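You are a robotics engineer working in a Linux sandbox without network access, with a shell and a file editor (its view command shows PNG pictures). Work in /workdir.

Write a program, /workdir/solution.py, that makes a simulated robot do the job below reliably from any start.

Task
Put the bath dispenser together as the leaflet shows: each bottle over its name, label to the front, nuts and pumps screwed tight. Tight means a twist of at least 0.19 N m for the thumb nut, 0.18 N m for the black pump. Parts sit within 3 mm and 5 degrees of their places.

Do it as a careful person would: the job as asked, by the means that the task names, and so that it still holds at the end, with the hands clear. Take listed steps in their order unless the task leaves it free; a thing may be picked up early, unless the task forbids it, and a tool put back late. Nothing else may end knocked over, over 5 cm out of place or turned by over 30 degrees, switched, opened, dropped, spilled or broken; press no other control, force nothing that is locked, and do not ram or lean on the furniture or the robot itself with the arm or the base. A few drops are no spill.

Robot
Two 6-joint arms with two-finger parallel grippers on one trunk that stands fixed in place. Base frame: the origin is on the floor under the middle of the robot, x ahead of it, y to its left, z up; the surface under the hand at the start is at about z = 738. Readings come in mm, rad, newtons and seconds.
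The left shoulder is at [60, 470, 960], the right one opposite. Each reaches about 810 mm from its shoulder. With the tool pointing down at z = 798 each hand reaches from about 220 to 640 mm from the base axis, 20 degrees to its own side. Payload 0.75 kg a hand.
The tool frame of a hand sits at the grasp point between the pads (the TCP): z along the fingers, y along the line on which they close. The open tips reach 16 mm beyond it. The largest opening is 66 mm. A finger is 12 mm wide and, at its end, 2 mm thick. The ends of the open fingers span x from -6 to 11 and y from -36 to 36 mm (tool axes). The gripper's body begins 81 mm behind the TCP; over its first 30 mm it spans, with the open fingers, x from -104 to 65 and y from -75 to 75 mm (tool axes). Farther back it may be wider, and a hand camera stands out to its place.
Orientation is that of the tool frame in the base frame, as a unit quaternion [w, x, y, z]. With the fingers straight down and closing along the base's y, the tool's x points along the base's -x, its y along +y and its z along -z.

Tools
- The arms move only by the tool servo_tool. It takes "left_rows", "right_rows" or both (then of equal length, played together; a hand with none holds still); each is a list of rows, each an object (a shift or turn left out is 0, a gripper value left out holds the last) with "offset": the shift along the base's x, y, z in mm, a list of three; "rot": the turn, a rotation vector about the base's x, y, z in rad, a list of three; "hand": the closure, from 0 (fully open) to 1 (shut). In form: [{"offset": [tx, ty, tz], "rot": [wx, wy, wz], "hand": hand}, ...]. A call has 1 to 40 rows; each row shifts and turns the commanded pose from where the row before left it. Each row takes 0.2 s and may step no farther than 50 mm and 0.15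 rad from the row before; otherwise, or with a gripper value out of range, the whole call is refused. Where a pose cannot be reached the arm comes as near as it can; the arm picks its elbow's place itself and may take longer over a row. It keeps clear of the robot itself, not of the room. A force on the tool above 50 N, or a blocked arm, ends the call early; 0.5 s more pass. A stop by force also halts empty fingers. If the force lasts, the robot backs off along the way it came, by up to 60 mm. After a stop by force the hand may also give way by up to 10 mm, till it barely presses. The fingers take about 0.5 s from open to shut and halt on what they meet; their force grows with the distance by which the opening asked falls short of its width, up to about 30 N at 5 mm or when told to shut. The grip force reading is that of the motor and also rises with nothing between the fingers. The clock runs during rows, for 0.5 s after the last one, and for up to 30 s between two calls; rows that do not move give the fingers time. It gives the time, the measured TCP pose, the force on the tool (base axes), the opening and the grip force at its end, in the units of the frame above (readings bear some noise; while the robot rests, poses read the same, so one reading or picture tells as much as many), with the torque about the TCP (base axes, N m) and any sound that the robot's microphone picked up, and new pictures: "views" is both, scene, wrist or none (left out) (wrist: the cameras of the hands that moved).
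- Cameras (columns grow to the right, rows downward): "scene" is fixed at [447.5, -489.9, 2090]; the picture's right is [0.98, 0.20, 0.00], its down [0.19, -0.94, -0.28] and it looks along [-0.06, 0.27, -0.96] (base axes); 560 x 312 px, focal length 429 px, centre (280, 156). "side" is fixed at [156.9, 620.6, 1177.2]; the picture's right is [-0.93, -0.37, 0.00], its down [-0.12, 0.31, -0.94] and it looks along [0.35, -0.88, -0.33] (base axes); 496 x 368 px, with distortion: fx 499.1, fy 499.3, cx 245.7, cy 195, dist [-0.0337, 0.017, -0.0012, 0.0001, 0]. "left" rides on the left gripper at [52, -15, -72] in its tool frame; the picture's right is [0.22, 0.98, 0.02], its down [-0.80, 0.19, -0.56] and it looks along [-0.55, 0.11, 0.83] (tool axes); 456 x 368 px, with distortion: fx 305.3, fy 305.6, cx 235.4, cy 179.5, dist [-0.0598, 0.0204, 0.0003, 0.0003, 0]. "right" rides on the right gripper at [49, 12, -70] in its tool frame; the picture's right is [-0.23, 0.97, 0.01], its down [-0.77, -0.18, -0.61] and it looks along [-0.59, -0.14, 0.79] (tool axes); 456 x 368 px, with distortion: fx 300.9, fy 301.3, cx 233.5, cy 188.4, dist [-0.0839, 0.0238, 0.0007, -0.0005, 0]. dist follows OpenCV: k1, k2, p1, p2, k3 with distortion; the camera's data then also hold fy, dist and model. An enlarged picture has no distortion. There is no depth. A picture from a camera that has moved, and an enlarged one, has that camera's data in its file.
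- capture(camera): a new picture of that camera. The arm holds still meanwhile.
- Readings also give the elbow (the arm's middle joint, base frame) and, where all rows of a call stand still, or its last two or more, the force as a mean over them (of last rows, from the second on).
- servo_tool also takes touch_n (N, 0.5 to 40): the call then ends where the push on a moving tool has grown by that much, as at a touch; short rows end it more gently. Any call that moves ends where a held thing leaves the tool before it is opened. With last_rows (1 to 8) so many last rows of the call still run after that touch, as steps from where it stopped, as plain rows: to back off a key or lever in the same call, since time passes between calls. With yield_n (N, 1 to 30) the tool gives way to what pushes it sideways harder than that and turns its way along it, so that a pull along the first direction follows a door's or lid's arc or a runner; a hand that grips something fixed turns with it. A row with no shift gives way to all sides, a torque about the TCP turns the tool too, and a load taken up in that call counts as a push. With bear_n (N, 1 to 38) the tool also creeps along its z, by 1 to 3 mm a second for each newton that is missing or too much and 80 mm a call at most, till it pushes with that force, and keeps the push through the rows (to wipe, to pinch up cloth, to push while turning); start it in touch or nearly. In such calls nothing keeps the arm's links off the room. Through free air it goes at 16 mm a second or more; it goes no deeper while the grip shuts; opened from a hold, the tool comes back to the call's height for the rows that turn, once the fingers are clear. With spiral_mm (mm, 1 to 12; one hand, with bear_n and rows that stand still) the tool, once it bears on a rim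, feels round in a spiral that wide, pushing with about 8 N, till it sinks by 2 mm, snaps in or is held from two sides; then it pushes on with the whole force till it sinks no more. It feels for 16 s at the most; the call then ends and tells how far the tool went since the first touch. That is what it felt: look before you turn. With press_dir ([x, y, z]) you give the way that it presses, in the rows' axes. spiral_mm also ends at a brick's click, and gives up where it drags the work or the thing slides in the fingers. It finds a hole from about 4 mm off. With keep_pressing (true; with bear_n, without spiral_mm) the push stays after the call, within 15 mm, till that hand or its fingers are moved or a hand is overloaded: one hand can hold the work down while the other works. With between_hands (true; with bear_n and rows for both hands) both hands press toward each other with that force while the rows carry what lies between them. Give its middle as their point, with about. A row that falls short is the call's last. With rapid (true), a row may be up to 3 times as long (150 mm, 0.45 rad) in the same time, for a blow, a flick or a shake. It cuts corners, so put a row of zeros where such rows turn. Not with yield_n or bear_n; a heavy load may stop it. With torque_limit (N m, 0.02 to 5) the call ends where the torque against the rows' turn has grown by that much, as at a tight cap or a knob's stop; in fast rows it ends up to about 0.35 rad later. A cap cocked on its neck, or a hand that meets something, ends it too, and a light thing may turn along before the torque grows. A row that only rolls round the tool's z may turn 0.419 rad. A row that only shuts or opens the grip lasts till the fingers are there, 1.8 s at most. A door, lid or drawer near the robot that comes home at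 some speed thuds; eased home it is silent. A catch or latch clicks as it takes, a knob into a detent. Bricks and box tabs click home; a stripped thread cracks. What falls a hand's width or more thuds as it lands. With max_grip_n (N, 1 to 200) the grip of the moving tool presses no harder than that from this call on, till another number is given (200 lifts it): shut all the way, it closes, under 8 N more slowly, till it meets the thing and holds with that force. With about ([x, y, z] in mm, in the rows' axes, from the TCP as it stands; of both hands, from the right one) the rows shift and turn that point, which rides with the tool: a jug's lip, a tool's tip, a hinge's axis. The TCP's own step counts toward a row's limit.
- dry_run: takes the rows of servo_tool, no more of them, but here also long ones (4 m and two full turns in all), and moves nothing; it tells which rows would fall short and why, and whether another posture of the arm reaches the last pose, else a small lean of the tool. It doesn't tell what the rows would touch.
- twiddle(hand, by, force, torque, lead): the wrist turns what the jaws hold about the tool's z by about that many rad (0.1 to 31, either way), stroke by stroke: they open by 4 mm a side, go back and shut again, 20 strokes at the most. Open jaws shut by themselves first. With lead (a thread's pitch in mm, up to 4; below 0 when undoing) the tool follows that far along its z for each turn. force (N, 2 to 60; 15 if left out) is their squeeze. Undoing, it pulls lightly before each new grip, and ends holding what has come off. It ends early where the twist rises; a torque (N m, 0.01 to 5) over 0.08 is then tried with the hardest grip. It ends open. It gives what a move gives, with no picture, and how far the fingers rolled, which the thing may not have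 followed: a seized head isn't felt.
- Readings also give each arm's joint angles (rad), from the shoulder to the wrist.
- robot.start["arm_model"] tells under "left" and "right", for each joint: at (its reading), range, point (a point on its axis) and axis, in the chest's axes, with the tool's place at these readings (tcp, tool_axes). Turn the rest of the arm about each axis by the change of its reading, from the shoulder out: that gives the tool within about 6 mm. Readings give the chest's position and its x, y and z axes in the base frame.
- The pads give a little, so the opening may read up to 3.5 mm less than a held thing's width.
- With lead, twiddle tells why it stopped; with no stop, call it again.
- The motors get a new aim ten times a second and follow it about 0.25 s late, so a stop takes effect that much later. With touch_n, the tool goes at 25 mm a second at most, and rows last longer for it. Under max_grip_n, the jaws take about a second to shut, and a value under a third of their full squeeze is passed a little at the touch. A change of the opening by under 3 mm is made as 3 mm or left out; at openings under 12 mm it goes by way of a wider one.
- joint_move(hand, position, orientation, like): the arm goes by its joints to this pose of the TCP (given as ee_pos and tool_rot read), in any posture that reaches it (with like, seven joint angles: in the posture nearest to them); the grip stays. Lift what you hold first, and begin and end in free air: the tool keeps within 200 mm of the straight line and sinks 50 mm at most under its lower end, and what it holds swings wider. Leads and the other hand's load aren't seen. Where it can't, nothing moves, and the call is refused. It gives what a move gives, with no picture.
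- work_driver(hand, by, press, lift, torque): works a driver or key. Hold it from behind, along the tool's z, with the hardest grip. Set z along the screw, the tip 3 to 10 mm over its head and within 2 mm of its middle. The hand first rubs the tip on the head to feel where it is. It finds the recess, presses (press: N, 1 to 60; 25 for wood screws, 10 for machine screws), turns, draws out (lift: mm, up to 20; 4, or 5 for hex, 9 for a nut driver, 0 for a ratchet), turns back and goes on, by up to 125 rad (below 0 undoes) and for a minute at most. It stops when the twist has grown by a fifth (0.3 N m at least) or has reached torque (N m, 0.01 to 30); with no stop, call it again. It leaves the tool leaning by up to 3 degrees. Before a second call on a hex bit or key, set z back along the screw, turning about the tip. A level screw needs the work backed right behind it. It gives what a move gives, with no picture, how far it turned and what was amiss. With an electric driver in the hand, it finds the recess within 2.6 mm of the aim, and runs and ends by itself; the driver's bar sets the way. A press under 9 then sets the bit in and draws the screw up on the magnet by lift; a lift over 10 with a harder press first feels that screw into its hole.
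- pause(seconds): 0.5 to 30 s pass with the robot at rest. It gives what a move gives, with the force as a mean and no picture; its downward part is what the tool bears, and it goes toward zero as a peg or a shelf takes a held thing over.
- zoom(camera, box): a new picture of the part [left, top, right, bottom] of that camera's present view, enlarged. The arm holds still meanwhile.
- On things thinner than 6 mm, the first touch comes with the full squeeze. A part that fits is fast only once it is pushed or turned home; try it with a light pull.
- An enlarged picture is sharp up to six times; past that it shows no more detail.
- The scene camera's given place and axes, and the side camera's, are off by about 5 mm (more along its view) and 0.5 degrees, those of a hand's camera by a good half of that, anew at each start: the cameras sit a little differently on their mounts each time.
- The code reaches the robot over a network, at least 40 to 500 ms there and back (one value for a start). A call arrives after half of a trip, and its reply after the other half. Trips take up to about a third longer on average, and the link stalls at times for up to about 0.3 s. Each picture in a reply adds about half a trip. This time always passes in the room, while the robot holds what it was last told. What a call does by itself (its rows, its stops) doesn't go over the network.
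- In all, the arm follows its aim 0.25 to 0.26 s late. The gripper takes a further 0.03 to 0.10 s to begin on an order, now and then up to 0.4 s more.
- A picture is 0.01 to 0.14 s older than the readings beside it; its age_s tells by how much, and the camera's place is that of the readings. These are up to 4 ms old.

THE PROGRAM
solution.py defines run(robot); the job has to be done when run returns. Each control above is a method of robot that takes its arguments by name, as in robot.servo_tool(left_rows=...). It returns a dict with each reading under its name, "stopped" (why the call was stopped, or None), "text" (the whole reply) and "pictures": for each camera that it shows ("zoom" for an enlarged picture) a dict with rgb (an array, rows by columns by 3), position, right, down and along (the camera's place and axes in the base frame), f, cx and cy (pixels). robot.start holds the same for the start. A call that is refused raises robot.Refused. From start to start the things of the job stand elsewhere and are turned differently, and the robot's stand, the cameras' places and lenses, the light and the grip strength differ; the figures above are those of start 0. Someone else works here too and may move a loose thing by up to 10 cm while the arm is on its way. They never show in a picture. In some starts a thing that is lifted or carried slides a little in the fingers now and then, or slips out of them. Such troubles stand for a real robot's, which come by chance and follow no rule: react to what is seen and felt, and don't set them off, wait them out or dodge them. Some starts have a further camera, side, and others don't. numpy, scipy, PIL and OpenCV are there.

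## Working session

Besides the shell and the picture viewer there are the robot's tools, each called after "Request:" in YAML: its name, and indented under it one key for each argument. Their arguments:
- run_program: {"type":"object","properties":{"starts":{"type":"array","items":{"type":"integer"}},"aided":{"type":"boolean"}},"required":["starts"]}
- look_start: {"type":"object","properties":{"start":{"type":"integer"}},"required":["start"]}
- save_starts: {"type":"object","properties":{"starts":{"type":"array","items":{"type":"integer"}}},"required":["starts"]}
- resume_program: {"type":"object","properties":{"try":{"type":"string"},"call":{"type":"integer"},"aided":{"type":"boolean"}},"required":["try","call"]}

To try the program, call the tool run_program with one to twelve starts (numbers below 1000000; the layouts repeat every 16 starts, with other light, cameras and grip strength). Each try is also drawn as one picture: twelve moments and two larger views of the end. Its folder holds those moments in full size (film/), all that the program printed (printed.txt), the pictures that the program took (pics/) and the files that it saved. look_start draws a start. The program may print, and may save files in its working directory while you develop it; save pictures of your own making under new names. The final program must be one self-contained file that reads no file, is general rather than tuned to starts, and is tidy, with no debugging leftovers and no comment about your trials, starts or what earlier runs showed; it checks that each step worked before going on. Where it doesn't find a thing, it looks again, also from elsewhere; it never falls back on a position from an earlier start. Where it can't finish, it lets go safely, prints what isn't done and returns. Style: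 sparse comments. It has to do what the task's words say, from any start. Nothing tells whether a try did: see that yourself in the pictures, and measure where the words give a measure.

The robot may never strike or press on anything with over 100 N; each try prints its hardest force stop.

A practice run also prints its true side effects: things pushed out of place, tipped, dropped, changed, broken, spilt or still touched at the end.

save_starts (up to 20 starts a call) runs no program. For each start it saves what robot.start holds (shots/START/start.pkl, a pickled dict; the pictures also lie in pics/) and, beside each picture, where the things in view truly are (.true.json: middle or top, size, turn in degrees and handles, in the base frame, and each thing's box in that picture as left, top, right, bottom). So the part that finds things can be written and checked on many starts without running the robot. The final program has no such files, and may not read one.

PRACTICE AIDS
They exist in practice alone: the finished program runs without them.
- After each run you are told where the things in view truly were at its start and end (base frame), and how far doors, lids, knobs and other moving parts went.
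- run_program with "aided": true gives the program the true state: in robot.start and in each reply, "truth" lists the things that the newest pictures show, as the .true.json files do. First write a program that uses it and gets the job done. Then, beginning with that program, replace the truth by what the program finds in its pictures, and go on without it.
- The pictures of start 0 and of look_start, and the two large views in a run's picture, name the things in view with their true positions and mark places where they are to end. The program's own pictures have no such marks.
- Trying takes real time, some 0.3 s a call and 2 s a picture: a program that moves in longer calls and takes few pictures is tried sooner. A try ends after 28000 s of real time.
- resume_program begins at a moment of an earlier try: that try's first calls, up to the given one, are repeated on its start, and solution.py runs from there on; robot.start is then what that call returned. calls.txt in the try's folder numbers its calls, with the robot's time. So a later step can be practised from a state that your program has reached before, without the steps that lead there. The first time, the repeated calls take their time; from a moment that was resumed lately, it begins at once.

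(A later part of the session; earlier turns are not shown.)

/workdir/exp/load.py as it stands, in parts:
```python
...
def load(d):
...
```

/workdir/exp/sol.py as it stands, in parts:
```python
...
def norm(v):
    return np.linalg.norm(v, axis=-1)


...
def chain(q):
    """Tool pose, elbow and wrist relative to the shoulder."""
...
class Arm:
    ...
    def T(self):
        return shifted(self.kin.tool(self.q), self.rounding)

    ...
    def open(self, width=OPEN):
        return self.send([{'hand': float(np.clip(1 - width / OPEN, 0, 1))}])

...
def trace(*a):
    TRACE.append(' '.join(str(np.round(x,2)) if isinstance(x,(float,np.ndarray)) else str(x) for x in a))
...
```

```bash
cd /workdir && cp -r src tmp/src023 && ls && ls runs | tail -12 && cat tmp/t.sh tmp/ed.py dev.sh exp/devrun.py exp/e10.py && cat tmp/qq.py
```

```text
build.py
dev.sh
exp
pics
runs
shots
solution.py
src
start0
tmp
022_start28
022_start4
022_start6
023_start34
023_start36
023_start38
023_start39
023_start42
023_start43
023_start45
023_start46
023_start47
#!/bin/bash
# t.sh run start pattern [width]
grep -E "$3" /workdir/runs/$1_start$2/trace.txt | sed -E 's/  +/ /g; s/\[ /[/g; s/, / /g; s/\.0\b//g; s/\. / /g' | cut -c1-${4:-170}
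def sub(f,a,b):
    f='/workdir/'+f; s=open(f).read(); assert s.count(a)==1,(f,a,s.count(a)); open(f,'w').write(s.replace(a,b))
def cut(f,a,b,new):
    f='/workdir/'+f; s=open(f).read(); assert s.count(a)==1,(f,a,s.count(a)); i=s.index(a); j=s.index(b,i+1) if b else len(s); open(f,'w').write(s[:i]+new+s[j:])
#!/bin/bash
cd /workdir && python3 build.py exp/main.py "$@" exp/devrun.py
class Rec:
    def __init__(s,robot): s.r=robot; s.start=robot.start; s.log=[]; s.tag=''; s.Refused=robot.Refused; s.t=0
    def __getattr__(s,name):
        def f(**k):
            r=getattr(s.r,name)(**k); s.t=r.get('t',s.t); s.last=r
            s.log.append(dict(n=len(s.log)+1,name=name,tag=s.tag,args=k,r={a:b for a,b in r.items() if a!='pictures'},pics={a:{c:d for c,d in b.items() if c!='rgb'} for a,b in r.get('pictures',{}).items()}))
            if name!='zoom':
                extra=[l for l in r['text'].splitlines() if not l.startswith(('t:','left_','right_','chest','stops so far','stopped in','left joints','right joints'))]
                if extra or r['stopped']: trace('  !!',r['stopped'],'|',' / '.join(extra)[:300])
            return r
        return f
REC=None
def trace(*a):
    TRACE.append('%d %.0f '%(len(REC.log),REC.t)+' '.join(str(np.round(x,2)) if isinstance(x,(float,np.ndarray)) else str(x) for x in a))
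def from_truth(tr,k):
    out=[]
    for t in tr:
        kind=t['name'].split()[-1]
        if kind not in SHAPES: continue
        a=np.radians(t['yaw']); T=pose(np.r_[t['centre'][:2],t['foot_top_z'][0]],rot(Z*a))
        if kind=='pump': T=T@pose([0,7.8*k,TUBE*k],rot(-Z*PI/2))
        o=Thing(kind,T,k); o.name=t['name']; out.append(o)
    return out
def spy(p,size=60,word=None,cam=None):
    P=REC.start['pictures']; cam=cam or ('side' if 'side' in P else 'scene')
    r=REC.zoom(camera=cam,box=View(P[cam]).box_around(np.array([p]),size).tolist())
    n=sum(bool(e['pics']) for e in REC.log)
    trace('  spy pic#%d'%n,[(t['name'][-8:],t['centre'],t['yaw'],t['tilt'],t['foot_top_z']) for t in r.get('truth',[]) if word and word in t['name'] and norm((t['centre']-p)[:2])<40])
def run(robot):
    global REC
    REC=robot=Rec(robot); t0=time.time()
    try: main(robot)
    except Exception: trace(traceback.format_exc()); print(traceback.format_exc()[-300:])
    finally:
        pickle.dump(robot.log,open('log.pkl','wb')); open('trace.txt','w').write('\n'.join(TRACE)+'\n'); print('real',round(time.time()-t0))
def rel(a,b):
    d=inv(a)@b; return np.r_[d[:3,3],np.degrees(rotvec(d))].round(1)
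FITS=[]; VIEWS={}; _vi=View.__init__
def _vi2(s,data,arm=None): _vi(s,data,arm); s.n=len(REC.log) if REC else 0
View.__init__=_vi2
_fit=fit
def fit(thing,views,others,spread,pivot=None,*a,**k):
    T=thing.T; r=_fit(thing,views,others,spread,pivot,*a,**k)
    if len(views)<5 and views[0].valid.size<4e5 and len(a)==0:
        FITS.append(dict(n=len(REC.log),kind=thing.kind,T0=T,T=thing.T,k=thing.scale,others=[(o.kind,o.T) for o in others],spread=spread,pivot=pivot,kw=k,r=r,views=[v.n for v in views]))
        for v in views: VIEWS[v.n]=dict(T=v.T,name=v.name,valid=np.packbits(v.valid))
    return r
_run=run
def run(robot):
    try: _run(robot)
    finally: pickle.dump((FITS,VIEWS),open('fits.pkl','wb'))
NOTES=[]
def note(part,T,lead,views,others):
    tr=[t for e in REC.log[-12:] for t in e['r'].get('truth',[]) if t['name'].endswith(part.kind)]
    tr=min(tr,key=lambda t:norm(t['centre']-part.at(T).middle())) if tr else None
    trace('  TRUE',tr and (tr['centre'],tr['tilt'],tr['foot_top_z']))
    NOTES.append(dict(n=len(REC.log),kind=part.kind,k=part.scale,hue=part.hue,T=T,lead=[t.T for t in lead],truth=tr,others=[(o.kind,o.T,o.scale) for o in others],views=[(v.n,v.name,v.T,np.packbits(v.valid)) for v in views]))
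    pickle.dump(NOTES,open('notes.pkl','wb'))
# fault injection: drop parts at random moments of the carry
KINDS=('bottle','plate','nut','pump'); SCREW=False; SHARE=dict(bottle=.6,plate=1,nut=1,pump=.67)
RNG=None; DUE=[None]
_travel=Cell.travel
def travel(self,arm,T):
    if not (arm.held and DUE[0] is arm.held): return _travel(self,arm,T)
    DUE[0]=None
    for o in self.arms.values():
        if o is not arm: self.park(o)
    path=self.route(arm,T); f=RNG.uniform(0,1); arm.go(path[:max(1,int(len(path)*f))],.7)
    part=arm.held; trace('DROP',part.kind,f,part.place-Z*self.table); arm.held=None; w=arm.width
    arm.open(w+5); arm.send([{},{}]); arm.held=part; arm.width=w; arm.shut()
Cell.travel=travel
if not SCREW: Handler.screw=lambda s,p: None
_install=Job.install
def install(self,part,spot):
    DUE[0]=part if part.kind in KINDS and RNG.uniform()<SHARE[part.kind] else None
    self.troubles=0
    try: _install(self,part,spot); trace('INSTALLED',part.kind,self.troubles); print('OK',part.kind,self.troubles)
    except (Failed,SystemError) as e:
        trace('GIVEUP',part.kind,e); print('GIVEUP',part.kind); self.done.append(part); self.release()
        if part.kind in('bottle','plate'): raise Failed('stop')
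Job.install=install
_release=Job.release
def release(self):
    _release(self); self.troubles+=1
    if self.troubles==4: raise SystemError
Job.release=release
def main(robot,run=run):
    global RNG
    RNG=np.random.default_rng(int(abs(robot.start['pictures']['scene']['position'][0])*100)+SALT); run(robot)
SALT=0
import sys; sys.path[:0]=['/workdir/exp','/workdir/tmp']
from sol import *
d,h,lo,hi=sys.argv[1:5]; L=pickle.load(open(f'/workdir/runs/{d}/log.pkl','rb')); sd=1 if h=='right' else -1
for e in L[int(lo)-1:int(hi)]:
    if e['name']!='servo_tool' or h+'_rows' not in e['args']: continue
    r=e['r']; q=np.array(r[h+'_joint angles'])[[0,1,3,4,5,6]]*[sd,1,1,sd,1,sd]; F=np.array(r[h+'_contact_force'])
    J=np.array([(chain(q+x*1e-4)[2]-chain(q)[2])/1e-4 for x in np.eye(6)[:3]])/1000
    rows=e['args'][h+'_rows']; off=np.sum([x.get('offset',[0,0,0]) for x in rows],0)
    print(e['n'],len(rows),off.round(0),np.round(r[h+'_ee_pos']),q,'W%.0f'%norm(chain(q)[2]),'F',F.round(0),'tau',(-J@F).round(1),'w',r[h+'_grip_width'],(r['stopped'] or '')[8:18])
```

```bash
cd /workdir && grep -h '!! None' runs/02[23]*/trace.txt | cut -c1-330 | sed -E 's/^[0-9]+ [0-9]+ //' | sed -E 's/[0-9]+(\.[0-9]+)?/N/g' | sort | uniq -c | sort -rn | head -20; grep -h '!!' runs/02[23]*/trace.txt | grep -v '!! None' | sed -E 's/^[0-9]+ [0-9]+ //' | sed -E 's/-?[0-9]+(\.[0-9]+)?/N/g' | cut -c1-250 | sort | uniq -c | sort -rn | head
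```

```text
     19   !! None | left hand out of reach, approached as far as the arm can: row N (row N: the arm would meet the robot's body; short by N mm and N rad)
     17   !! None | heard: thud
      3   !! None | left hand out of reach, approached as far as the arm can: row N (row N: joint N at its end (N is at the shoulder); short by N mm and N rad)
      2   !! None | left hand out of reach, approached as far as the arm can: row N (row N: the arm is stretched; short by N mm and N rad)
      1   !! None | right hand out of reach, approached as far as the arm can: row N (row N: the arm can't take that pose from this posture; short by N mm and N rad)
     88   !! stopped in row N (right hand): the torque grew by the amount asked; the commanded pose is now the measured one | 
     55   !! stopped in row N (left hand): the torque grew by the amount asked; the commanded pose is now the measured one | 
     48   !! stopped in row N (left hand): the force on the tool passed its limit at N N (the readings are from after the stop); the commanded pose is now the measured one | 
     25   !! stopped in row N (right hand): the force on the tool passed its limit at N N (the readings are from after the stop); the commanded pose is now the measured one | 
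      2   !! stopped in row N (right hand): the arm was blocked; the commanded pose is now the measured one | 
      2   !! stopped in row N (left hand): the arm was blocked; the commanded pose is now the measured one | 
      1   !! stopped in row N (right hand): the held thing left the tool; the commanded pose is now the measured one | 
```

```bash
cd /workdir && tmp/t.sh 023 45 'stroke|SCREWED' 130 | head -70
```

```text
464 711 stroke nut left 180 of 180 0.09 False tw 0.08 w 24.4 [-15 13.2 -1.2] [0.4 -1.07 -0.77] z 131.42
471 730 stroke nut left 180 of 180 0.09 False tw 0.07 w 23.8 [-17.1 15.6 0.1] [0.99 -0.75 -0.53] z 131.3
483 747 stroke nut left 12 of 180 0.09 True tw -0.11 w 23.8 [-7.9 9.1 0 ] [-0.21 -0.58 0.2 ] z 131
490 758 stroke nut left 6 of 26 0.26 True tw -0.01 w 24.9 [7.8 -9.6 2.3] [0.52 -0.12 0.02] z 130.33
497 767 stroke nut left 5 of 26 0.26 True tw 0.04 w 25.2 [3.8 -3 0.8] [-0.34 -0.2 -0.38] z 130.08
499 771 SCREWED nut 2 1.06 [-122.8 -0.1 130.07]
546 866 stroke nut right 215 of 215 0.09 False tw 0.08 w 24.9 [13.7 10 -1 ] [-0.51 0.01 0.03] z 131.22
554 881 stroke nut right 86 of 215 0.09 True tw -0.05 w 23.8 [10.7 7.2 6.2] [0.51 -0.67 -0.47] z 130.59
563 900 stroke nut right 25 of 26 0.26 False tw 0.02 w 24.1 [0.6 0.9 3.5] [0.14 0.04 -0.4 ] z 130.7
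571 916 stroke nut right 26 of 26 0.26 False tw 0.05 w 25.5 [-5.5 -3.7 3 ] [0.17 0.22 -0.08] z 130.27
580 936 stroke nut right 25 of 26 0.26 False tw 0.05 w 23.8 [-3.2 -2.5 2.9] [0.21 0.15 -0.05] z 130.24
587 955 stroke nut right 215 of 215 0.12 False tw 0.06 w 25.2 [16.5 12.1 -1.4] [0.31 -0.41 -0.59] z 130.15
594 977 stroke nut right 215 of 215 0.12 False tw 0.01 w 25.2 [4.4 2.6 -2.2] [-0.85 -1.05 -0.41] z 129.95
601 998 stroke nut right 214 of 215 0.12 False tw 0.03 w 23.8 [17.2 12.3 0.4] [-0.4 -0.74 -0.44] z 129.36
608 1017 stroke nut right 215 of 215 0.12 False tw -0.04 w 24.4 [11.5 8.5 -3.2] [-0.11 -0.22 -0.89] z 128.76
617 1040 stroke nut right 193 of 215 0.12 True tw 0.01 w 25.2 [8.3 5.5 3.8] [0.4 -0.01 0.12] z 128.19
627 1062 stroke nut right 25 of 26 0.26 False tw 0.06 w 24.1 [-11.2 -8.9 -0.4] [0.13 0.46 0.02] z 127.56
636 1079 stroke nut right 26 of 26 0.26 False tw 0.04 w 25.5 [-11 -9.4 0.8] [-0.12 -0.69 -0.8 ] z 127.27
646 1099 stroke nut right 25 of 26 0.26 False tw 0.07 w 23.5 [-8.2 -5.8 2.2] [0.22 0.66 -0.33] z 127.12
654 1118 stroke nut right 215 of 215 0.15 False tw 0.02 w 25.5 [17 11.4 1.3] [0.49 -0.43 -0.24] z 126.75
661 1136 stroke nut right 215 of 215 0.15 False tw 0.05 w 25.2 [11.4 7.5 -0.3] [-0.27 -0.37 -0.83] z 126.66
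668 1149 stroke nut right 57 of 215 0.15 True tw -0.21 w 23.8 [-4.1 -2.8 0.2] [-0.14 0.22 -0.17] z 126.3
676 1161 stroke nut right 4 of 26 0.26 True tw -0.02 w 25.2 [-4.5 -3.4 0.2] [0.55 -0.29 0.42] z 125.92
684 1172 stroke nut right 3 of 26 0.26 True tw 0 w 25.2 [-5.3 -3.6 -1.3] [-0.01 -0.14 -0.1 ] z 125.53
686 1175 SCREWED nut 2 5.55 [122.66 -2.2 125.52]
740 1256 stroke pump right 2 of 90 0.09 True tw -0.13 w 31 [-17.4 -16.2 -4.6] [-1.52 0.13 -0.06] z 138.25
755 1288 stroke pump right 26 of 26 0.26 False tw 0.09 w 31.3 [11.2 12.2 -4.1] [0.13 -0.07 -0.27] z 138.33
766 1314 stroke pump right 26 of 26 0.26 False tw 0.1 w 31 [18.4 19.4 -0.5] [-0.39 -0.03 -1.02] z 138.13
776 1336 stroke pump right 25 of 26 0.26 False tw 0.08 w 31.6 [18.3 19.5 -0.4] [0.17 0.31 -0.1 ] z 137.96
790 1383 stroke pump left 120 of 120 0.12 False tw 0.11 w 31.3 [-16.3 13.3 0.6] [0.37 0.03 -1.24] z 137.88
806 1413 stroke pump left 65 of 65 0.12 False tw 0.07 w 30.4 [-19.8 17.1 -2.7] [1.39 0.02 -1.07] z 136.8
819 1450 stroke pump left 120 of 120 0.12 False tw 0.1 w 31.3 [-19.9 18.2 0.4] [0.59 -1.03 0.16] z 136.51
829 1490 stroke pump left 140 of 140 0.12 False tw 0.17 w 31.3 [-20.5 13.9 -0.2] [0.61 0.35 -0.41] z 135.25
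841 1509 stroke pump left 2 of 100 0.12 True tw -0.1 w 30.7 [-11 15.8 0.3] [0.07 0.15 0.73] z 134.33
855 1534 stroke pump left 25 of 26 0.26 False tw 0.08 w 31.3 [12.1 -13 0.9] [1.56 -0.45 -0.45] z 134.3
869 1563 stroke pump left 26 of 26 0.26 False tw 0.03 w 31.3 [-13.6 14.7 -0.4] [-1.07 -0 0.75] z 133.87
882 1590 stroke pump left 25 of 26 0.26 False tw -0.04 w 31.3 [-3 2.8 1.8] [1.57 -1.01 0.78] z 133.75
893 1616 stroke pump right 7 of 70 0.15 True tw -0.05 w 31.6 [-8.1 -7.9 -2.7] [-0.29 -0.92 -0.35] z 133.5
904 1649 stroke pump left 25 of 26 0.26 False tw 0.09 w 30.7 [12.6 -20.3 -3 ] [0.44 -0.22 0.52] z 133.39
916 1673 stroke pump left 26 of 26 0.26 False tw 0.1 w 31.6 [15 -20.1 -0.2] [1.5 -0.74 0.12] z 133.38
926 1694 stroke pump left 26 of 26 0.26 False tw 0.1 w 31.3 [15.1 -20.6 -1.6] [0.35 -0.29 -0.01] z 133.08
935 1715 stroke pump left 53 of 80 0.18 True tw 0.13 w 30.4 [0.3 0.2 0 ] [0.35 -0.4 -0.29] z 132.78
949 1739 stroke pump left 1 of 26 0.26 True tw -0.17 w 31.9 [-9.6 17.1 0 ] [0.09 0.36 0.1 ] z 132.74
959 1756 stroke pump left 1 of 26 0.26 True tw 0.03 w 31.9 [-3.2 7 -0.3] [-0.23 0.75 -0.86] z 132.58
961 1759 SCREWED pump 2 2.06 [-72.77 0.11 132.57]
1017 1833 stroke pump right 2 of 130 0.09 True tw -0.12 w 31.3 [-16.1 -14.8 -1.1] [-0.07 -0.7 0.03] z 138.02
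1027 1862 stroke pump right 26 of 26 0.26 False tw 0.07 w 31 [7.7 7 -1.4] [-0.05 -0.14 0.54] z 138.29
1039 1884 stroke pump right 26 of 26 0.26 False tw 0.08 w 31.3 [18 19 0.2] [0.28 0.19 0 ] z 138.11
1050 1905 stroke pump right 26 of 26 0.26 False tw 0.03 w 31.3 [-0.9 -0.8 4.8] [-0.54 0.32 -0.88] z 137.82
1061 1945 stroke pump right 160 of 160 0.12 False tw 0.1 w 31.3 [1.7 1 0.6] [0.04 -0.05 -0.99] z 137.91
1071 1971 stroke pump right 105 of 105 0.12 False tw 0.16 w 30.7 [-11.9 -17.7 0.2] [-0.7 0.13 -0.87] z 136.39
1082 2004 stroke pump right 130 of 130 0.12 False tw 0.08 w 31.3 [-15.8 -19.1 0.7] [-0.38 0.4 -0.58] z 135.51
1093 2037 stroke pump right 150 of 150 0.12 False tw 0.12 w 31.6 [-15.5 -19.4 0.4] [-0.49 0.77 -1.8 ] z 134.54
1103 2068 stroke pump right 80 of 80 0.12 False tw 0.15 w 31.3 [-14.3 -20.3 0.1] [0.28 0.38 -0.29] z 133.11
1115 2092 stroke pump right 16 of 130 0.12 True tw -0.07 w 31.3 [0.1 -1.1 -0.8] [0.77 -0.44 -0.29] z 132.6
1133 2123 stroke pump right 16 of 26 0.26 True tw -0.02 w 30.7 [0 0 -0.7] [-1.05 -1.51 -0.34] z 132.42
1144 2138 stroke pump right -0 of 26 0.26 True tw 0.02 w 31.3 [-10 -8.7 -3.6] [-0.36 -0.36 -0.36] z 132.2
1146 2142 SCREWED pump 2 2.04 [-0.18 0.29 132.2 ]
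1204 2246 stroke pump right 215 of 215 0.09 False tw 0.04 w 31.6 [-1.5 -0.8 -9.4] [-0.26 -0.62 -1.58] z 137.99
1216 2295 stroke pump right 215 of 215 0.09 False tw 0.03 w 31.6 [3.5 2.7 -5.8] [0.29 -0.06 -1.85] z 136.67
1225 2322 stroke pump right 64 of 215 0.09 True tw -0.08 w 31.6 [6.3 4.8 1.7] [0.9 -0.1 -0.05] z 134.64
1236 2344 stroke pump right 26 of 26 0.26 False tw 0.02 w 31.3 [-10.2 -8 -0.8] [-0.02 0.64 -0.47] z 134.01
1246 2364 stroke pump right 26 of 26 0.26 False tw 0.07 w 31.3 [-13.2 -10.7 0.3] [0.02 0.21 -0.31] z 133.8
1255 2383 stroke pump right 25 of 26 0.26 False tw 0.06 w 31.3 [-2.7 -2.7 0.3] [-0.49 0.07 -0.21] z 133.46
1266 2418 stroke pump right 162 of 215 0.12 True tw 0.06 w 31.3 [6.1 6.2 1.4] [0.66 0.17 -1.36] z 133.55
1277 2439 stroke pump right 0 of 26 0.26 True tw 0.02 w 31.6 [6.8 6.2 5.6] [0.3 0.21 0.29] z 132.44
1287 2452 stroke pump right 1 of 26 0.26 True tw -0.01 w 31.6 [7.5 6.6 2.8] [-0.47 -0.27 -0.62] z 132
1289 2455 SCREWED pump 2 2.04 [72.34 0.31 132 ]
```

```bash
cd /workdir && cat > tmp/st.py <<'E'
import sys,glob; sys.path[:0]=['/workdir/exp','/workdir/tmp']
from sol import *
np.set_printoptions(linewidth=200,suppress=True,precision=2)
for d in sorted(glob.glob('/workdir/runs/%s_start*'%sys.argv[1])):
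    L=pickle.load(open(d+'/log.pkl','rb')); tr=[l.split() for l in open(d+'/trace.txt') if ' stroke ' in l or 'SCREWED' in l]
    grp=[]
    for l in tr:
        if l[2]=='stroke': grp.append(l); continue
        for i,s in enumerate(grp):
            n=int(s[0]); h=s[4]; e=L[n-1]; 
            k=n-2
            while L[k]['name']!='servo_tool' or L[k]['args'].get(h+'_rows',[{}])[0].get('hand')!=1.0: k-=1
            b=L[k]['r']; rest=sum(float(x[5]) for x in grp[i+1:])
            if s[9]=='True' and (rest>90 or float(l[-1].strip(']') or l[-2])>129 and s[3]=='nut'):
                sd=1 if h=='right' else -1; q=np.array(b[h+'_joint angles'])[[0,1,3,4,5,6]]*[sd,1,1,sd,1,sd]; T=chain(q)[0]
                print(d[-2:],n,s[3],h[0],s[5],s[8],'rest %d'%rest,'lean %.0f W%.0f'%(np.degrees(np.arccos(-T[2,2])),norm(chain(q)[2])),'q',q[3:],'T0',b[h+'_ft_torque'],'T1',e['r'][h+'_ft_torque'],'F0 %.0f'%norm(b[h+'_contact_force']), e['r']['stopped'][11:17])
        grp=[]
E
python3 tmp/st.py 023
```

```text
34 512 nut l 13 0.09 rest 1133 lean 17 W585 q [ 0.28  1.4  -1.18] T0 [-0.13, -0.38, -0.09] T1 [-0.07, -0.01, -0.06] F0 25 row 4 
34 719 nut r 63 0.09 rest 1735 lean 2 W539 q [-0.    1.31 -2.88] T0 [-0.2, 0.07, -0.02] T1 [0.56, -0.59, -0.01] F0 21 row 13
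34 803 nut r 82 0.12 rest 286 lean 2 W539 q [-0.01  1.3  -2.88] T0 [0.1, -0.16, 0.01] T1 [0.49, -0.78, -0.05] F0 3 row 16
34 974 pump l 1 0.09 rest 540 lean 22 W575 q [ 0.31  1.22 -0.97] T0 [-0.14, -0.26, -0.1] T1 [-0.26, -0.14, -0.05] F0 22 row 3 
34 1167 pump r 7 0.09 rest 637 lean 31 W590 q [ 0.46  1.24 -1.1 ] T0 [0.31, -0.32, -0.19] T1 [0.15, -0.47, -0.2] F0 28 row 8 
34 1250 pump r 35 0.12 rest 246 lean 31 W587 q [ 0.46  1.22 -1.11] T0 [0.09, 0.08, 0.03] T1 [0.11, -0.33, -0.04] F0 2 row 22
34 1435 pump r 1 0.09 rest 510 lean 8 W584 q [ 0.14  1.5  -1.44] T0 [0.15, -0.15, -0.02] T1 [0.09, -0.27, -0.05] F0 18 row 3 
34 1489 pump r 34 0.12 rest 289 lean 8 W584 q [ 0.14  1.49 -1.45] T0 [0.28, -0.3, -0.09] T1 [-0.1, -0.05, -0.03] F0 26 row 19
39 572 nut l 37 0.09 rest 1315 lean 19 W588 q [ 0.28  1.37 -1.11] T0 [-0.26, -0.44, -0.07] T1 [-0.3, -0.16, -0.05] F0 26 row 9 
39 647 nut l 33 0.12 rest 786 lean 19 W588 q [ 0.28  1.36 -1.11] T0 [-0.11, 0.06, -0.06] T1 [-0.19, -0.09, -0.05] F0 6 row 9 
39 727 nut l 23 0.15 rest 164 lean 19 W587 q [ 0.29  1.35 -1.11] T0 [0.26, 0.39, 0.1] T1 [-0.42, -0.1, -0.36] F0 31 row 7 
39 1053 pump l 40 0.09 rest 749 lean 29 W589 q [ 0.43  1.27 -1.11] T0 [-0.15, -0.28, -0.13] T1 [0.14, 0.34, -0.02] F0 24 row 25
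39 1119 pump l 10 0.12 rest 537 lean 38 W580 q [ 0.65  1.2  -1.34] T0 [-0.12, -0.06, -0.06] T1 [-0.11, 0.18, -0.09] F0 13 row 10
39 1488 pump r 44 0.09 rest 239 lean 39 W584 q [ 0.62  1.15 -1.23] T0 [-0.03, -0.19, -0.09] T1 [-0.01, -0.17, -0.01] F0 14 row 26
39 1751 pump r 32 0.09 rest 626 lean 29 W579 q [ 0.5   1.37 -1.48] T0 [0.22, -0.18, -0.14] T1 [0.16, -0.3, -0.13] F0 15 row 19
39 1817 pump r 8 0.12 rest 417 lean 19 W585 q [ 0.31  1.42 -1.3 ] T0 [0.22, -0.23, -0.09] T1 [0.27, -0.2, -0.13] F0 23 row 6 
42 748 pump l 3 0.09 rest 652 lean 13 W585 q [ 0.19  1.42 -1.19] T0 [-0.26, -0.36, -0.05] T1 [-0.23, -0.29, -0.05] F0 21 row 4 
42 790 pump l 17 0.12 rest 558 lean 13 W583 q [ 0.19  1.4  -1.19] T0 [-0.27, -0.37, -0.04] T1 [-0.29, -0.19, -0.07] F0 21 row 11
42 856 pump l 16 0.15 rest 285 lean 18 W580 q [ 0.29  1.38 -1.33] T0 [0.01, -0.11, -0.02] T1 [-0.21, -0.04, -0.09] F0 15 row 10
43 647 nut l 32 0.09 rest 1764 lean 20 W588 q [ 0.29  1.33 -0.9 ] T0 [-0.07, 0.02, 0.03] T1 [-0.18, -0.12, -0.05] F0 14 row 8 
43 705 nut l 18 0.12 rest 1570 lean 20 W589 q [ 0.29  1.34 -0.9 ] T0 [-0.01, -0.12, 0.03] T1 [-0.03, 0.11, -0.08] F0 17 row 6 
43 736 nut l 2 0.26 rest 1543 lean 19 W588 q [ 0.29  1.33 -0.9 ] T0 [-0.15, -0.36, -0.04] T1 [0.3, 0.54, 0.16] F0 25 row 6 
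43 1033 nut r 61 0.09 rest 1731 lean 1 W546 q [ 0.01  1.34 -2.88] T0 [-0.33, 0.19, 0.02] T1 [-0.01, 0.11, -0.08] F0 22 row 12
43 1062 nut r 88 0.12 rest 1565 lean 1 W546 q [ 0.01  1.33 -2.88] T0 [0.06, 0.42, 0.01] T1 [-0.22, 0.2, -0.05] F0 6 row 17
43 1258 pump l 13 0.09 rest 595 lean 35 W536 q [-0.2   0.67  0.44] T0 [0.11, -0.17, -0.01] T1 [0.25, 0.41, -0.16] F0 2 row 8 
43 1877 pump r 5 0.09 rest 125 lean 26 W585 q [ 0.42  1.33 -1.24] T0 [-0.22, 0.08, 0.07] T1 [-0.2, -0.08, -0.07] F0 4 row 5 
45 483 nut l 12 0.09 rest 11 lean 10 W582 q [ 0.17  1.54 -1.63] T0 [-0.25, -0.09, -0.04] T1 [0.29, 0.07, -0.11] F0 23 row 4 
45 490 nut l 6 0.26 rest 5 lean 10 W580 q [ 0.17  1.53 -1.63] T0 [-0.18, -0.02, 0.0] T1 [0.39, 0.11, -0.01] F0 17 row 11
45 497 nut l 5 0.26 rest 0 lean 10 W579 q [ 0.17  1.52 -1.63] T0 [-0.17, -0.06, -0.01] T1 [0.21, 0.4, 0.04] F0 13 row 10
45 554 nut r 86 0.09 rest 1698 lean 2 W513 q [ 0.02  1.26 -2.87] T0 [-0.33, 0.21, 0.0] T1 [-0.15, 0.1, -0.05] F0 7 row 17
45 617 nut r 193 0.12 rest 570 lean 1 W511 q [ 0.01  1.25 -2.86] T0 [-0.07, 0.09, -0.01] T1 [-0.05, 0.2, 0.01] F0 5 row 34
45 740 pump r 2 0.09 rest 739 lean 27 W585 q [ 0.37  1.23 -1.02] T0 [0.17, 0.04, -0.06] T1 [0.35, -0.31, -0.13] F0 10 row 4 
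45 841 pump l 2 0.12 rest 215 lean 21 W563 q [ 0.3   1.2  -0.85] T0 [-0.23, -0.34, -0.06] T1 [-0.36, -0.21, -0.1] F0 11 row 4 
45 893 pump r 7 0.15 rest 132 lean 27 W566 q [ 0.26  1.03 -0.65] T0 [0.17, -0.2, -0.08] T1 [0.24, -0.35, -0.05] F0 2 row 6 
45 1017 pump r 2 0.09 rest 735 lean 9 W583 q [ 0.14  1.47 -1.26] T0 [-0.03, -0.1, 0.02] T1 [0.19, -0.41, -0.12] F0 2 row 4 
45 1225 pump r 64 0.09 rest 240 lean 1 W542 q [ 0.01  1.35 -2.86] T0 [0.16, 0.21, -0.01] T1 [-0.12, 0.29, -0.08] F0 11 row 33
46 963 nut r 208 0.09 rest 130 lean 4 W493 q [ 0.07  1.2  -2.85] T0 [-0.2, 0.28, 0.06] T1 [0.15, -0.45, -0.08] F0 5 row 37
46 1096 pump r 32 0.09 rest 580 lean 28 W586 q [ 0.47  1.32 -1.12] T0 [0.3, -0.42, -0.21] T1 [0.12, -0.18, -0.09] F0 25 row 19
47 725 pump l 2 0.09 rest 549 lean 8 W585 q [ 0.15  1.51 -1.53] T0 [-0.02, 0.0, -0.01] T1 [-0.17, 0.0, -0.04] F0 16 row 3 
47 785 pump l 2 0.12 rest 371 lean 9 W585 q [ 0.15  1.52 -1.54] T0 [-0.27, -0.08, -0.05] T1 [-0.09, 0.1, -0.01] F0 1 row 4 
```

```bash
cd /workdir && cat > tmp/st2.py <<'E'
import sys,glob
for d in sorted(glob.glob('/workdir/runs/%s_start*'%sys.argv[1])):
    grp=[]
    for l in open(d+'/trace.txt'):
        l=l.replace('[',' ').replace(']',' ').split()
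        if len(l)<3: continue
        if l[2]=='stroke': grp.append(l)
        if l[2]=='SCREWED':
            print(d.split('start')[1],l[3],'n',len(grp),'t',int(l[1])-int(grp[0][1]),'turns',l[5],'z',l[-1],'|',' '.join('%s%s%s'%('F' if float(s[8])>.2 else '',s[5],'!' if s[9]=='True' else '') for s in grp[-int(sys.argv[2]):])); grp=[]
E
python3 tmp/st2.py 023 8; python3 tmp/st2.py 02[01] 8
```

```text
34 nut n 25 t 381 turns 6.19 z 125.04 | 120 121 121 120 71! F22 F0! F0!
34 nut n 19 t 327 turns 6.19 z 125.19 | 215 82! F25 F26 F26 205! F1! F3!
34 pump n 13 t 310 turns 1.81 z 131.65 | 40 110 120 110 64! F20 F-0! F1!
34 pump n 16 t 425 turns 1.79 z 131.87 | F26 F26 F26 90 55 21! F1! F1!
34 pump n 14 t 312 turns 1.78 z 131.1 | 34! F25 F25 F26 170 37! F6! F0!
39 nut n 36 t 575 turns 6.09 z 125.43 | F25 37! F0! F25 F1! F25 F2! F0!
39 nut n 12 t 219 turns 5.68 z 125.55 | 215 214 215 215 215 103! F5! F5!
39 pump n 21 t 495 turns 2.49 z 132.25 | 100 40 100 13! F24 F24 F2! F2!
39 pump n 20 t 634 turns 0.04 z 131.95 | F26 87 14! F23 F24 3! F2! F9!
39 pump n 18 t 446 turns 2.4 z 131.73 | F25 75 130 70 43! F22 F1! F0!
42 nut n 12 t 203 turns 5.77 z 125.43 | 215 214 215 215 215 124! F11! F11!
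42 nut n 12 t 206 turns 5.83 z 125.16 | 215 215 215 215 215 127! F21! F19!
42 pump n 19 t 385 turns 2.03 z 132.19 | 16! F26 F26 F25 120 85! F0! F3!
42 pump n 10 t 265 turns 2.04 z 132.29 | 140 110 110 140 13! F23 F0! F2!
42 pump n 6 t 151 turns 2.03 z 132.26 | 215 215 215 64! F21! F0!
43 nut n 31 t 521 turns 5.55 z 125.84 | 100 99 100 100 39! F24 F0! F3!
43 nut n 18 t 268 turns 5.57 z 125.86 | 215 215 214 215 215 199! F1! F-0!
43 pump n 15 t 1210 turns 0.88 z 133.43 | 110 94 100 45 27! F26 F15! F11!
43 pump n 15 t 364 turns 2.29 z 132.88 | F26 F25 F25 27! F1! F21 F0! F-0!
45 nut n 5 t 60 turns 1.06 z 130.07 | 180 180 12! F6! F5!
45 nut n 18 t 309 turns 5.55 z 125.52 | F25 F26 F25 215 215 57! F4! F3!
45 pump n 19 t 503 turns 2.06 z 132.57 | F25 7! F25 F26 F26 53! F1! F1!
45 pump n 12 t 309 turns 2.04 z 132.2 | 160 105 130 150 80 16! F16! F-0!
45 pump n 9 t 209 turns 2.04 z 132. | 215 64! F26 F26 F25 162! F0! F1!
46 nut n 36 t 483 turns 5.55 z 126.18 | 60 60 60 60 17! F24 F13! F15!
46 nut n 18 t 288 turns 5.7 z 125.77 | F24 F1! F24 F25 F1! F25 F5! F1!
46 pump n 15 t 350 turns 1.7 z 132.6 | 110 5! F26 F25 F25 1! F4! F2!
46 pump n 5 t 132 turns 1.69 z 132.83 | 215 214 177! F1! F0!
46 pump n 5 t 139 turns 1.71 z 132.77 | 214 215 182! F2! F2!
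47 nut n 12 t 220 turns 5.74 z 125.68 | 215 215 215 215 215 105! F12! F15!
47 nut n 12 t 229 turns 5.7 z 125.82 | 214 214 214 214 214 97! F12! F12!
47 pump n 15 t 353 turns 2.01 z 132.2 | F25 F25 F25 115 169 1! F11! F0!
47 pump n 10 t 281 turns 1.97 z 132.21 | 110 100 110 120 36! F24 F0! F1!
```

```bash
cd /workdir && cat > tmp/st3.py <<'E'
import sys,glob; sys.path[:0]=['/workdir/exp','/workdir/tmp']
from sol import *
np.set_printoptions(linewidth=200,suppress=True,precision=2)
for d in sys.argv[1:]:
    d='/workdir/runs/'+d
    L=pickle.load(open(d+'/log.pkl','rb'))
    for l in open(d+'/trace.txt'):
        s=l.split()
        if len(s)>2 and s[2]=='SCREWED': print('--')
        if len(s)>9 and s[2]=='stroke' and float(s[8])>.2 and (s[9]=='True' or abs(float(s[11]))>.12):
            n=int(s[0]); h=s[4]; e=L[n-1]; b=L[n-2]['r']; R=np.array([r['rot'] for r in e['args'][h+'_rows']])*1000
            st=e['r']['stopped']; k=int(st.split()[3]) if st else len(R)
            sd=1 if h=='right' else -1; q=np.array(b[h+'_joint angles'])[[0,1,3,4,5,6]]*[sd,1,1,sd,1,sd]; T=chain(q)[0]
            print(n,s[3],s[5],'row',k,'/',len(R),'lean %.0f W%.0f'%(np.degrees(np.arccos(-T[2,2])),norm(chain(q)[2])),'r1',R[0].round(),'sum',R[:k].sum(0).round(),'T0',b[h+'_ft_torque'],'T1',e['r'][h+'_ft_torque'])
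E
python3 tmp/st3.py 023_start39 023_start46 023_start47 | sed -E 's/  +/ /g; s/\[ /[/g; s/, / /g; s/\. / /g'
```

```text
736 nut 24 row 5 / 5 lean 19 W568 r1 [0 -1 -12.] sum [1 -3 -47.] T0 [0.16 0.05 0.18] T1 [0.06 0.18 0.25]
746 nut 25 row 4 / 4 lean 19 W567 r1 [0 -1 -12.] sum [0 -2 -36.] T0 [-0.13 -0.34 0.09] T1 [0.2 0.3 0.22]
756 nut 25 row 4 / 4 lean 19 W568 r1 [0 -1 -12.] sum [0 -2 -36.] T0 [0.03 0.24 0.11] T1 [0.21 0.31 0.27]
774 nut 0 row 6 / 40 lean 19 W588 r1 [0 -0 -3.] sum [1 -2 -39.] T0 [-0.07 -0.18 -0.01] T1 [-0.36 -0.2 -0.09]
792 nut 1 row 8 / 40 lean 19 W588 r1 [0 -0 -3.] sum [1 -2 -54.] T0 [0.0 -0.25 0.03] T1 [-0.27 -0.21 -0.09]
801 nut 25 row 4 / 4 lean 19 W568 r1 [0 -1 -12.] sum [0 -2 -36.] T0 [0.32 0.17 0.27] T1 [0.21 0.29 0.22]
808 nut 2 row 14 / 40 lean 19 W589 r1 [1 0 -6.] sum [3 -4 -104.] T0 [0.28 0.32 0.18] T1 [-0.14 -0.18 -0.03]
816 nut 0 row 5 / 40 lean 18 W589 r1 [0 -0 -2.] sum [0 -1 -29.] T0 [-0.18 -0.2 -0.06] T1 [-0.28 -0.17 -0.07]
--
960 nut 5 row 12 / 40 lean 4 W567 r1 [0 -0 -4.] sum [-3 13 -128.] T0 [0.02 -0.3 -0.09] T1 [0.01 0.1 0.0]
969 nut 5 row 13 / 40 lean 4 W567 r1 [1 -0 -4.] sum [3 13 -140.] T0 [-0.29 0.18 -0.04] T1 [-0.14 0.35 0.04]
--
1091 pump 25 row 40 / 40 lean 35 W530 r1 [1 -2 -7.] sum [-6 -16 -457.] T0 [-0.05 -0.27 0.03] T1 [0.09 -0.14 0.16]
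1129 pump 26 row 15 / 15 lean 34 W561 r1 [0 -1 -11.] sum [2 -9 -165.] T0 [0.29 0.09 0.18] T1 [0.3 0.09 0.14]
1242 pump 24 row 9 / 9 lean 29 W560 r1 [0 -1 -12.] sum [1 -5 -96.] T0 [0.43 0.16 0.5] T1 [0.41 0.19 0.42]
1253 pump 24 row 40 / 40 lean 29 W567 r1 [-14 -13 -2.] sum [-22 -48 -446.] T0 [0.0 0.2 0.05] T1 [0.38 0.15 0.47]
1262 pump 2 row 9 / 40 lean 30 W546 r1 [1 4 -4.] sum [-2 -1 -96.] T0 [0.35 0.37 0.07] T1 [0.44 0.27 0.12]
1271 pump 2 row 7 / 40 lean 34 W538 r1 [1 1 -4.] sum [-18 -22 -71.] T0 [0.22 0.38 0.13] T1 [0.32 0.27 0.2]
--
1566 pump 23 row 9 / 9 lean 38 W554 r1 [1 1 -12.] sum [3 9 -95.] T0 [-0.07 0.34 0.62] T1 [0.21 -0.14 0.4]
1583 pump 24 row 8 / 8 lean 33 W564 r1 [0 1 -12.] sum [2 8 -82.] T0 [-0.07 0.45 0.55] T1 [-0.16 0.3 0.4]
1652 pump 2 row 5 / 39 lean 38 W542 r1 [4 -7 -6.] sum [22 -24 -49.] T0 [0.09 -0.23 -0.06] T1 [0.07 -0.25 -0.06]
1661 pump 9 row 19 / 39 lean 33 W555 r1 [-2 3 -4.] sum [23 2 -213.] T0 [-0.11 0.5 0.09] T1 [-0.26 0.15 -0.02]
--
1915 pump 22 row 40 / 40 lean 19 W576 r1 [8 -12 -4.] sum [31 14 -450.] T0 [-0.4 0.33 0.12] T1 [-0.11 0.27 0.58]
1926 pump 1 row 6 / 40 lean 19 W559 r1 [-3 -1 -7.] sum [-1 5 -62.] T0 [-0.05 0.08 0.02] T1 [0.03 0.27 0.04]
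1935 pump 0 row 6 / 40 lean 19 W561 r1 [2 -7 -7.] sum [18 -23 -62.] T0 [-0.02 -0.19 0.04] T1 [0.24 0.03 0.02]
--
842 nut 24 row 1 / 1 lean 29 W564 r1 [-0 0 -4.] sum [-0 0 -4.] T0 [0.34 -0.16 0.33] T1 [0.29 -0.2 0.26]
852 nut 13 row 26 / 40 lean 31 W581 r1 [-3 0 -7.] sum [-11 23 -295.] T0 [0.18 -0.35 -0.19] T1 [-0.21 -0.17 -0.12]
860 nut 15 row 28 / 40 lean 32 W582 r1 [3 -12 -5.] sum [6 -3 -317.] T0 [-0.2 -0.05 0.02] T1 [-0.39 0.17 0.01]
--
970 nut 24 row 40 / 40 lean 4 W493 r1 [-1 2 -8.] sum [-25 45 -451.] T0 [-0.17 0.36 0.03] T1 [-0.36 0.36 0.39]
978 nut 24 row 40 / 40 lean 4 W492 r1 [-1 1 -5.] sum [-18 29 -449.] T0 [-0.27 0.08 0.03] T1 [-0.12 -0.09 0.39]
988 nut 1 row 6 / 40 lean 4 W492 r1 [0 -0 -8.] sum [-8 17 -63.] T0 [0.27 -0.33 0.0] T1 [-0.04 -0.34 0.0]
998 nut 24 row 40 / 40 lean 4 W492 r1 [-1 1 -4.] sum [-25 39 -448.] T0 [-0.17 -0.26 0.0] T1 [-0.08 0.33 0.25]
1006 nut 25 row 40 / 40 lean 4 W492 r1 [-1 2 -4.] sum [-21 37 -447.] T0 [-0.02 -0.23 0.01] T1 [-0.21 0.31 0.16]
1015 nut 1 row 7 / 40 lean 4 W493 r1 [0 1 -4.] sum [-12 34 -73.] T0 [0.1 0.36 -0.01] T1 [0.03 -0.37 0.01]
1030 nut 5 row 12 / 40 lean 4 W492 r1 [-0 0 -8.] sum [-1 6 -134.] T0 [-0.14 0.22 0.0] T1 [-0.07 -0.36 -0.18]
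1038 nut 1 row 6 / 40 lean 4 W492 r1 [1 -1 -4.] sum [-1 9 -59.] T0 [0.31 -0.12 -0.02] T1 [0.01 -0.41 0.01]
--
1107 pump 25 row 7 / 7 lean 27 W563 r1 [-0 1 -12.] sum [-2 5 -71.] T0 [-0.19 0.4 0.16] T1 [-0.17 0.28 0.17]
1125 pump 26 row 7 / 7 lean 27 W561 r1 [-0 1 -12.] sum [-2 5 -71.] T0 [-0.18 0.25 0.17] T1 [-0.15 0.3 0.17]
1207 pump 26 row 6 / 6 lean 27 W559 r1 [-0 1 -12.] sum [-1 4 -59.] T0 [0.02 0.38 0.11] T1 [-0.12 0.37 0.2]
1229 pump 25 row 1 / 1 lean 21 W567 r1 [-0 0 -4.] sum [-0 0 -4.] T0 [-0.15 0.56 0.3] T1 [-0.11 0.55 0.32]
1248 pump 4 row 12 / 40 lean 21 W567 r1 [-3 -0 -7.] sum [-6 9 -135.] T0 [0.04 0.25 0.08] T1 [0.1 0.15 0.01]
1258 pump 2 row 10 / 40 lean 20 W566 r1 [-1 2 -5.] sum [1 2 -108.] T0 [-0.11 0.37 0.1] T1 [0.15 0.28 0.09]
--
1363 pump 1 row 7 / 40 lean 4 W577 r1 [-1 1 -8.] sum [-9 16 -73.] T0 [0.13 -0.32 0.02] T1 [-0.13 0.5 0.06]
1373 pump 0 row 6 / 40 lean 4 W577 r1 [-0 -0 -8.] sum [-8 7 -63.] T0 [-0.06 0.14 0.03] T1 [-0.14 0.34 0.02]
--
1530 pump 2 row 9 / 40 lean 4 W526 r1 [-1 1 -4.] sum [-13 23 -93.] T0 [-0.26 0.35 -0.03] T1 [0.09 -0.26 0.02]
1543 pump 2 row 9 / 40 lean 4 W527 r1 [-1 1 -4.] sum [-8 13 -93.] T0 [-0.18 -0.02 0.01] T1 [-0.01 -0.28 0.0]
--
475 nut 12 row 23 / 40 lean 0 W555 r1 [1 1 -4.] sum [25 15 -261.] T0 [0.01 0.03 0.02] T1 [0.04 0.42 -0.04]
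485 nut 15 row 27 / 40 lean 0 W556 r1 [2 2 -4.] sum [28 21 -306.] T0 [0.15 0.23 0.07] T1 [0.0 0.29 0.03]
--
609 nut 12 row 24 / 40 lean 2 W551 r1 [1 -0 -4.] sum [-13 16 -273.] T0 [-0.11 0.37 -0.07] T1 [0.33 -0.36 0.03]
616 nut 12 row 23 / 40 lean 1 W551 r1 [-0 -0 -8.] sum [1 -8 -265.] T0 [-0.18 0.24 -0.03] T1 [0.25 -0.43 0.03]
--
859 pump 11 row 23 / 40 lean 8 W583 r1 [1 0 -8.] sum [9 -7 -265.] T0 [-0.19 -0.34 -0.08] T1 [-0.04 0.16 0.03]
869 pump 0 row 5 / 40 lean 8 W585 r1 [-3 -3 -4.] sum [-18 -20 -47.] T0 [-0.26 -0.26 -0.1] T1 [-0.18 -0.01 -0.01]
--
1020 pump 24 row 1 / 1 lean 24 W556 r1 [0 0 -4.] sum [0 0 -4.] T0 [0.18 -0.02 0.45] T1 [-0.22 0.38 0.55]
1029 pump 0 row 6 / 40 lean 24 W561 r1 [-0 -0 -4.] sum [19 -18 -60.] T0 [0.25 -0.2 -0.08] T1 [0.24 -0.46 -0.05]
1040 pump 1 row 6 / 40 lean 24 W564 r1 [0 0 -4.] sum [0 1 -60.] T0 [0.09 -0.37 -0.11] T1 [0.22 -0.41 -0.03]
--
```

```bash
cd /workdir && sed -n '478,500p' runs/023_start45/calls.txt | cut -c1-150; python3 - <<'E'
import pickle
L=pickle.load(open('/workdir/runs/023_start45/log.pkl','rb'))
rows=L[482]['args']['left_rows']
print(len(rows))
open('/workdir/solution.py','w').write('''
import numpy as np
ROWS=%r
def run(robot):
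    def show(tag,r): print(tag,r['left_joint angles'][-1],r['left_ft_torque'],r['left_contact_force'],r['left_grip_width'],r['stopped'] and r['stopped'][:60])
    def truth():
        r=robot.zoom(camera='left',box=[130,130,330,330])
        print('   ',[(t['centre'],t['yaw'],t['tilt']) for t in r.get('truth',[]) if 'nut' in t['name']])
    truth()
    for i in range(0,16):
        r=robot.servo_tool(left_rows=ROWS[i:i+1]); show(i,r)
        if i%%2: truth()
'''%rows)
E
```

```text
478 740.0 s servo_tool
479 741.2 s servo_tool
480 742.3 s servo_tool
481 743.5 s servo_tool
482 745.2 s servo_tool
483 747.2 s servo_tool
484 748.4 s servo_tool
485 748.7 s zoom
486 750.4 s servo_tool
487 750.7 s zoom
488 752.4 s servo_tool
489 753.6 s servo_tool
490 757.6 s servo_tool
491 759.0 s servo_tool
492 759.2 s zoom
493 760.6 s servo_tool
494 760.9 s zoom
495 762.4 s servo_tool
496 763.6 s servo_tool
497 766.7 s servo_tool
498 768.3 s servo_tool
499 771.0 s servo_tool
500 776.4 s servo_tool
32
```

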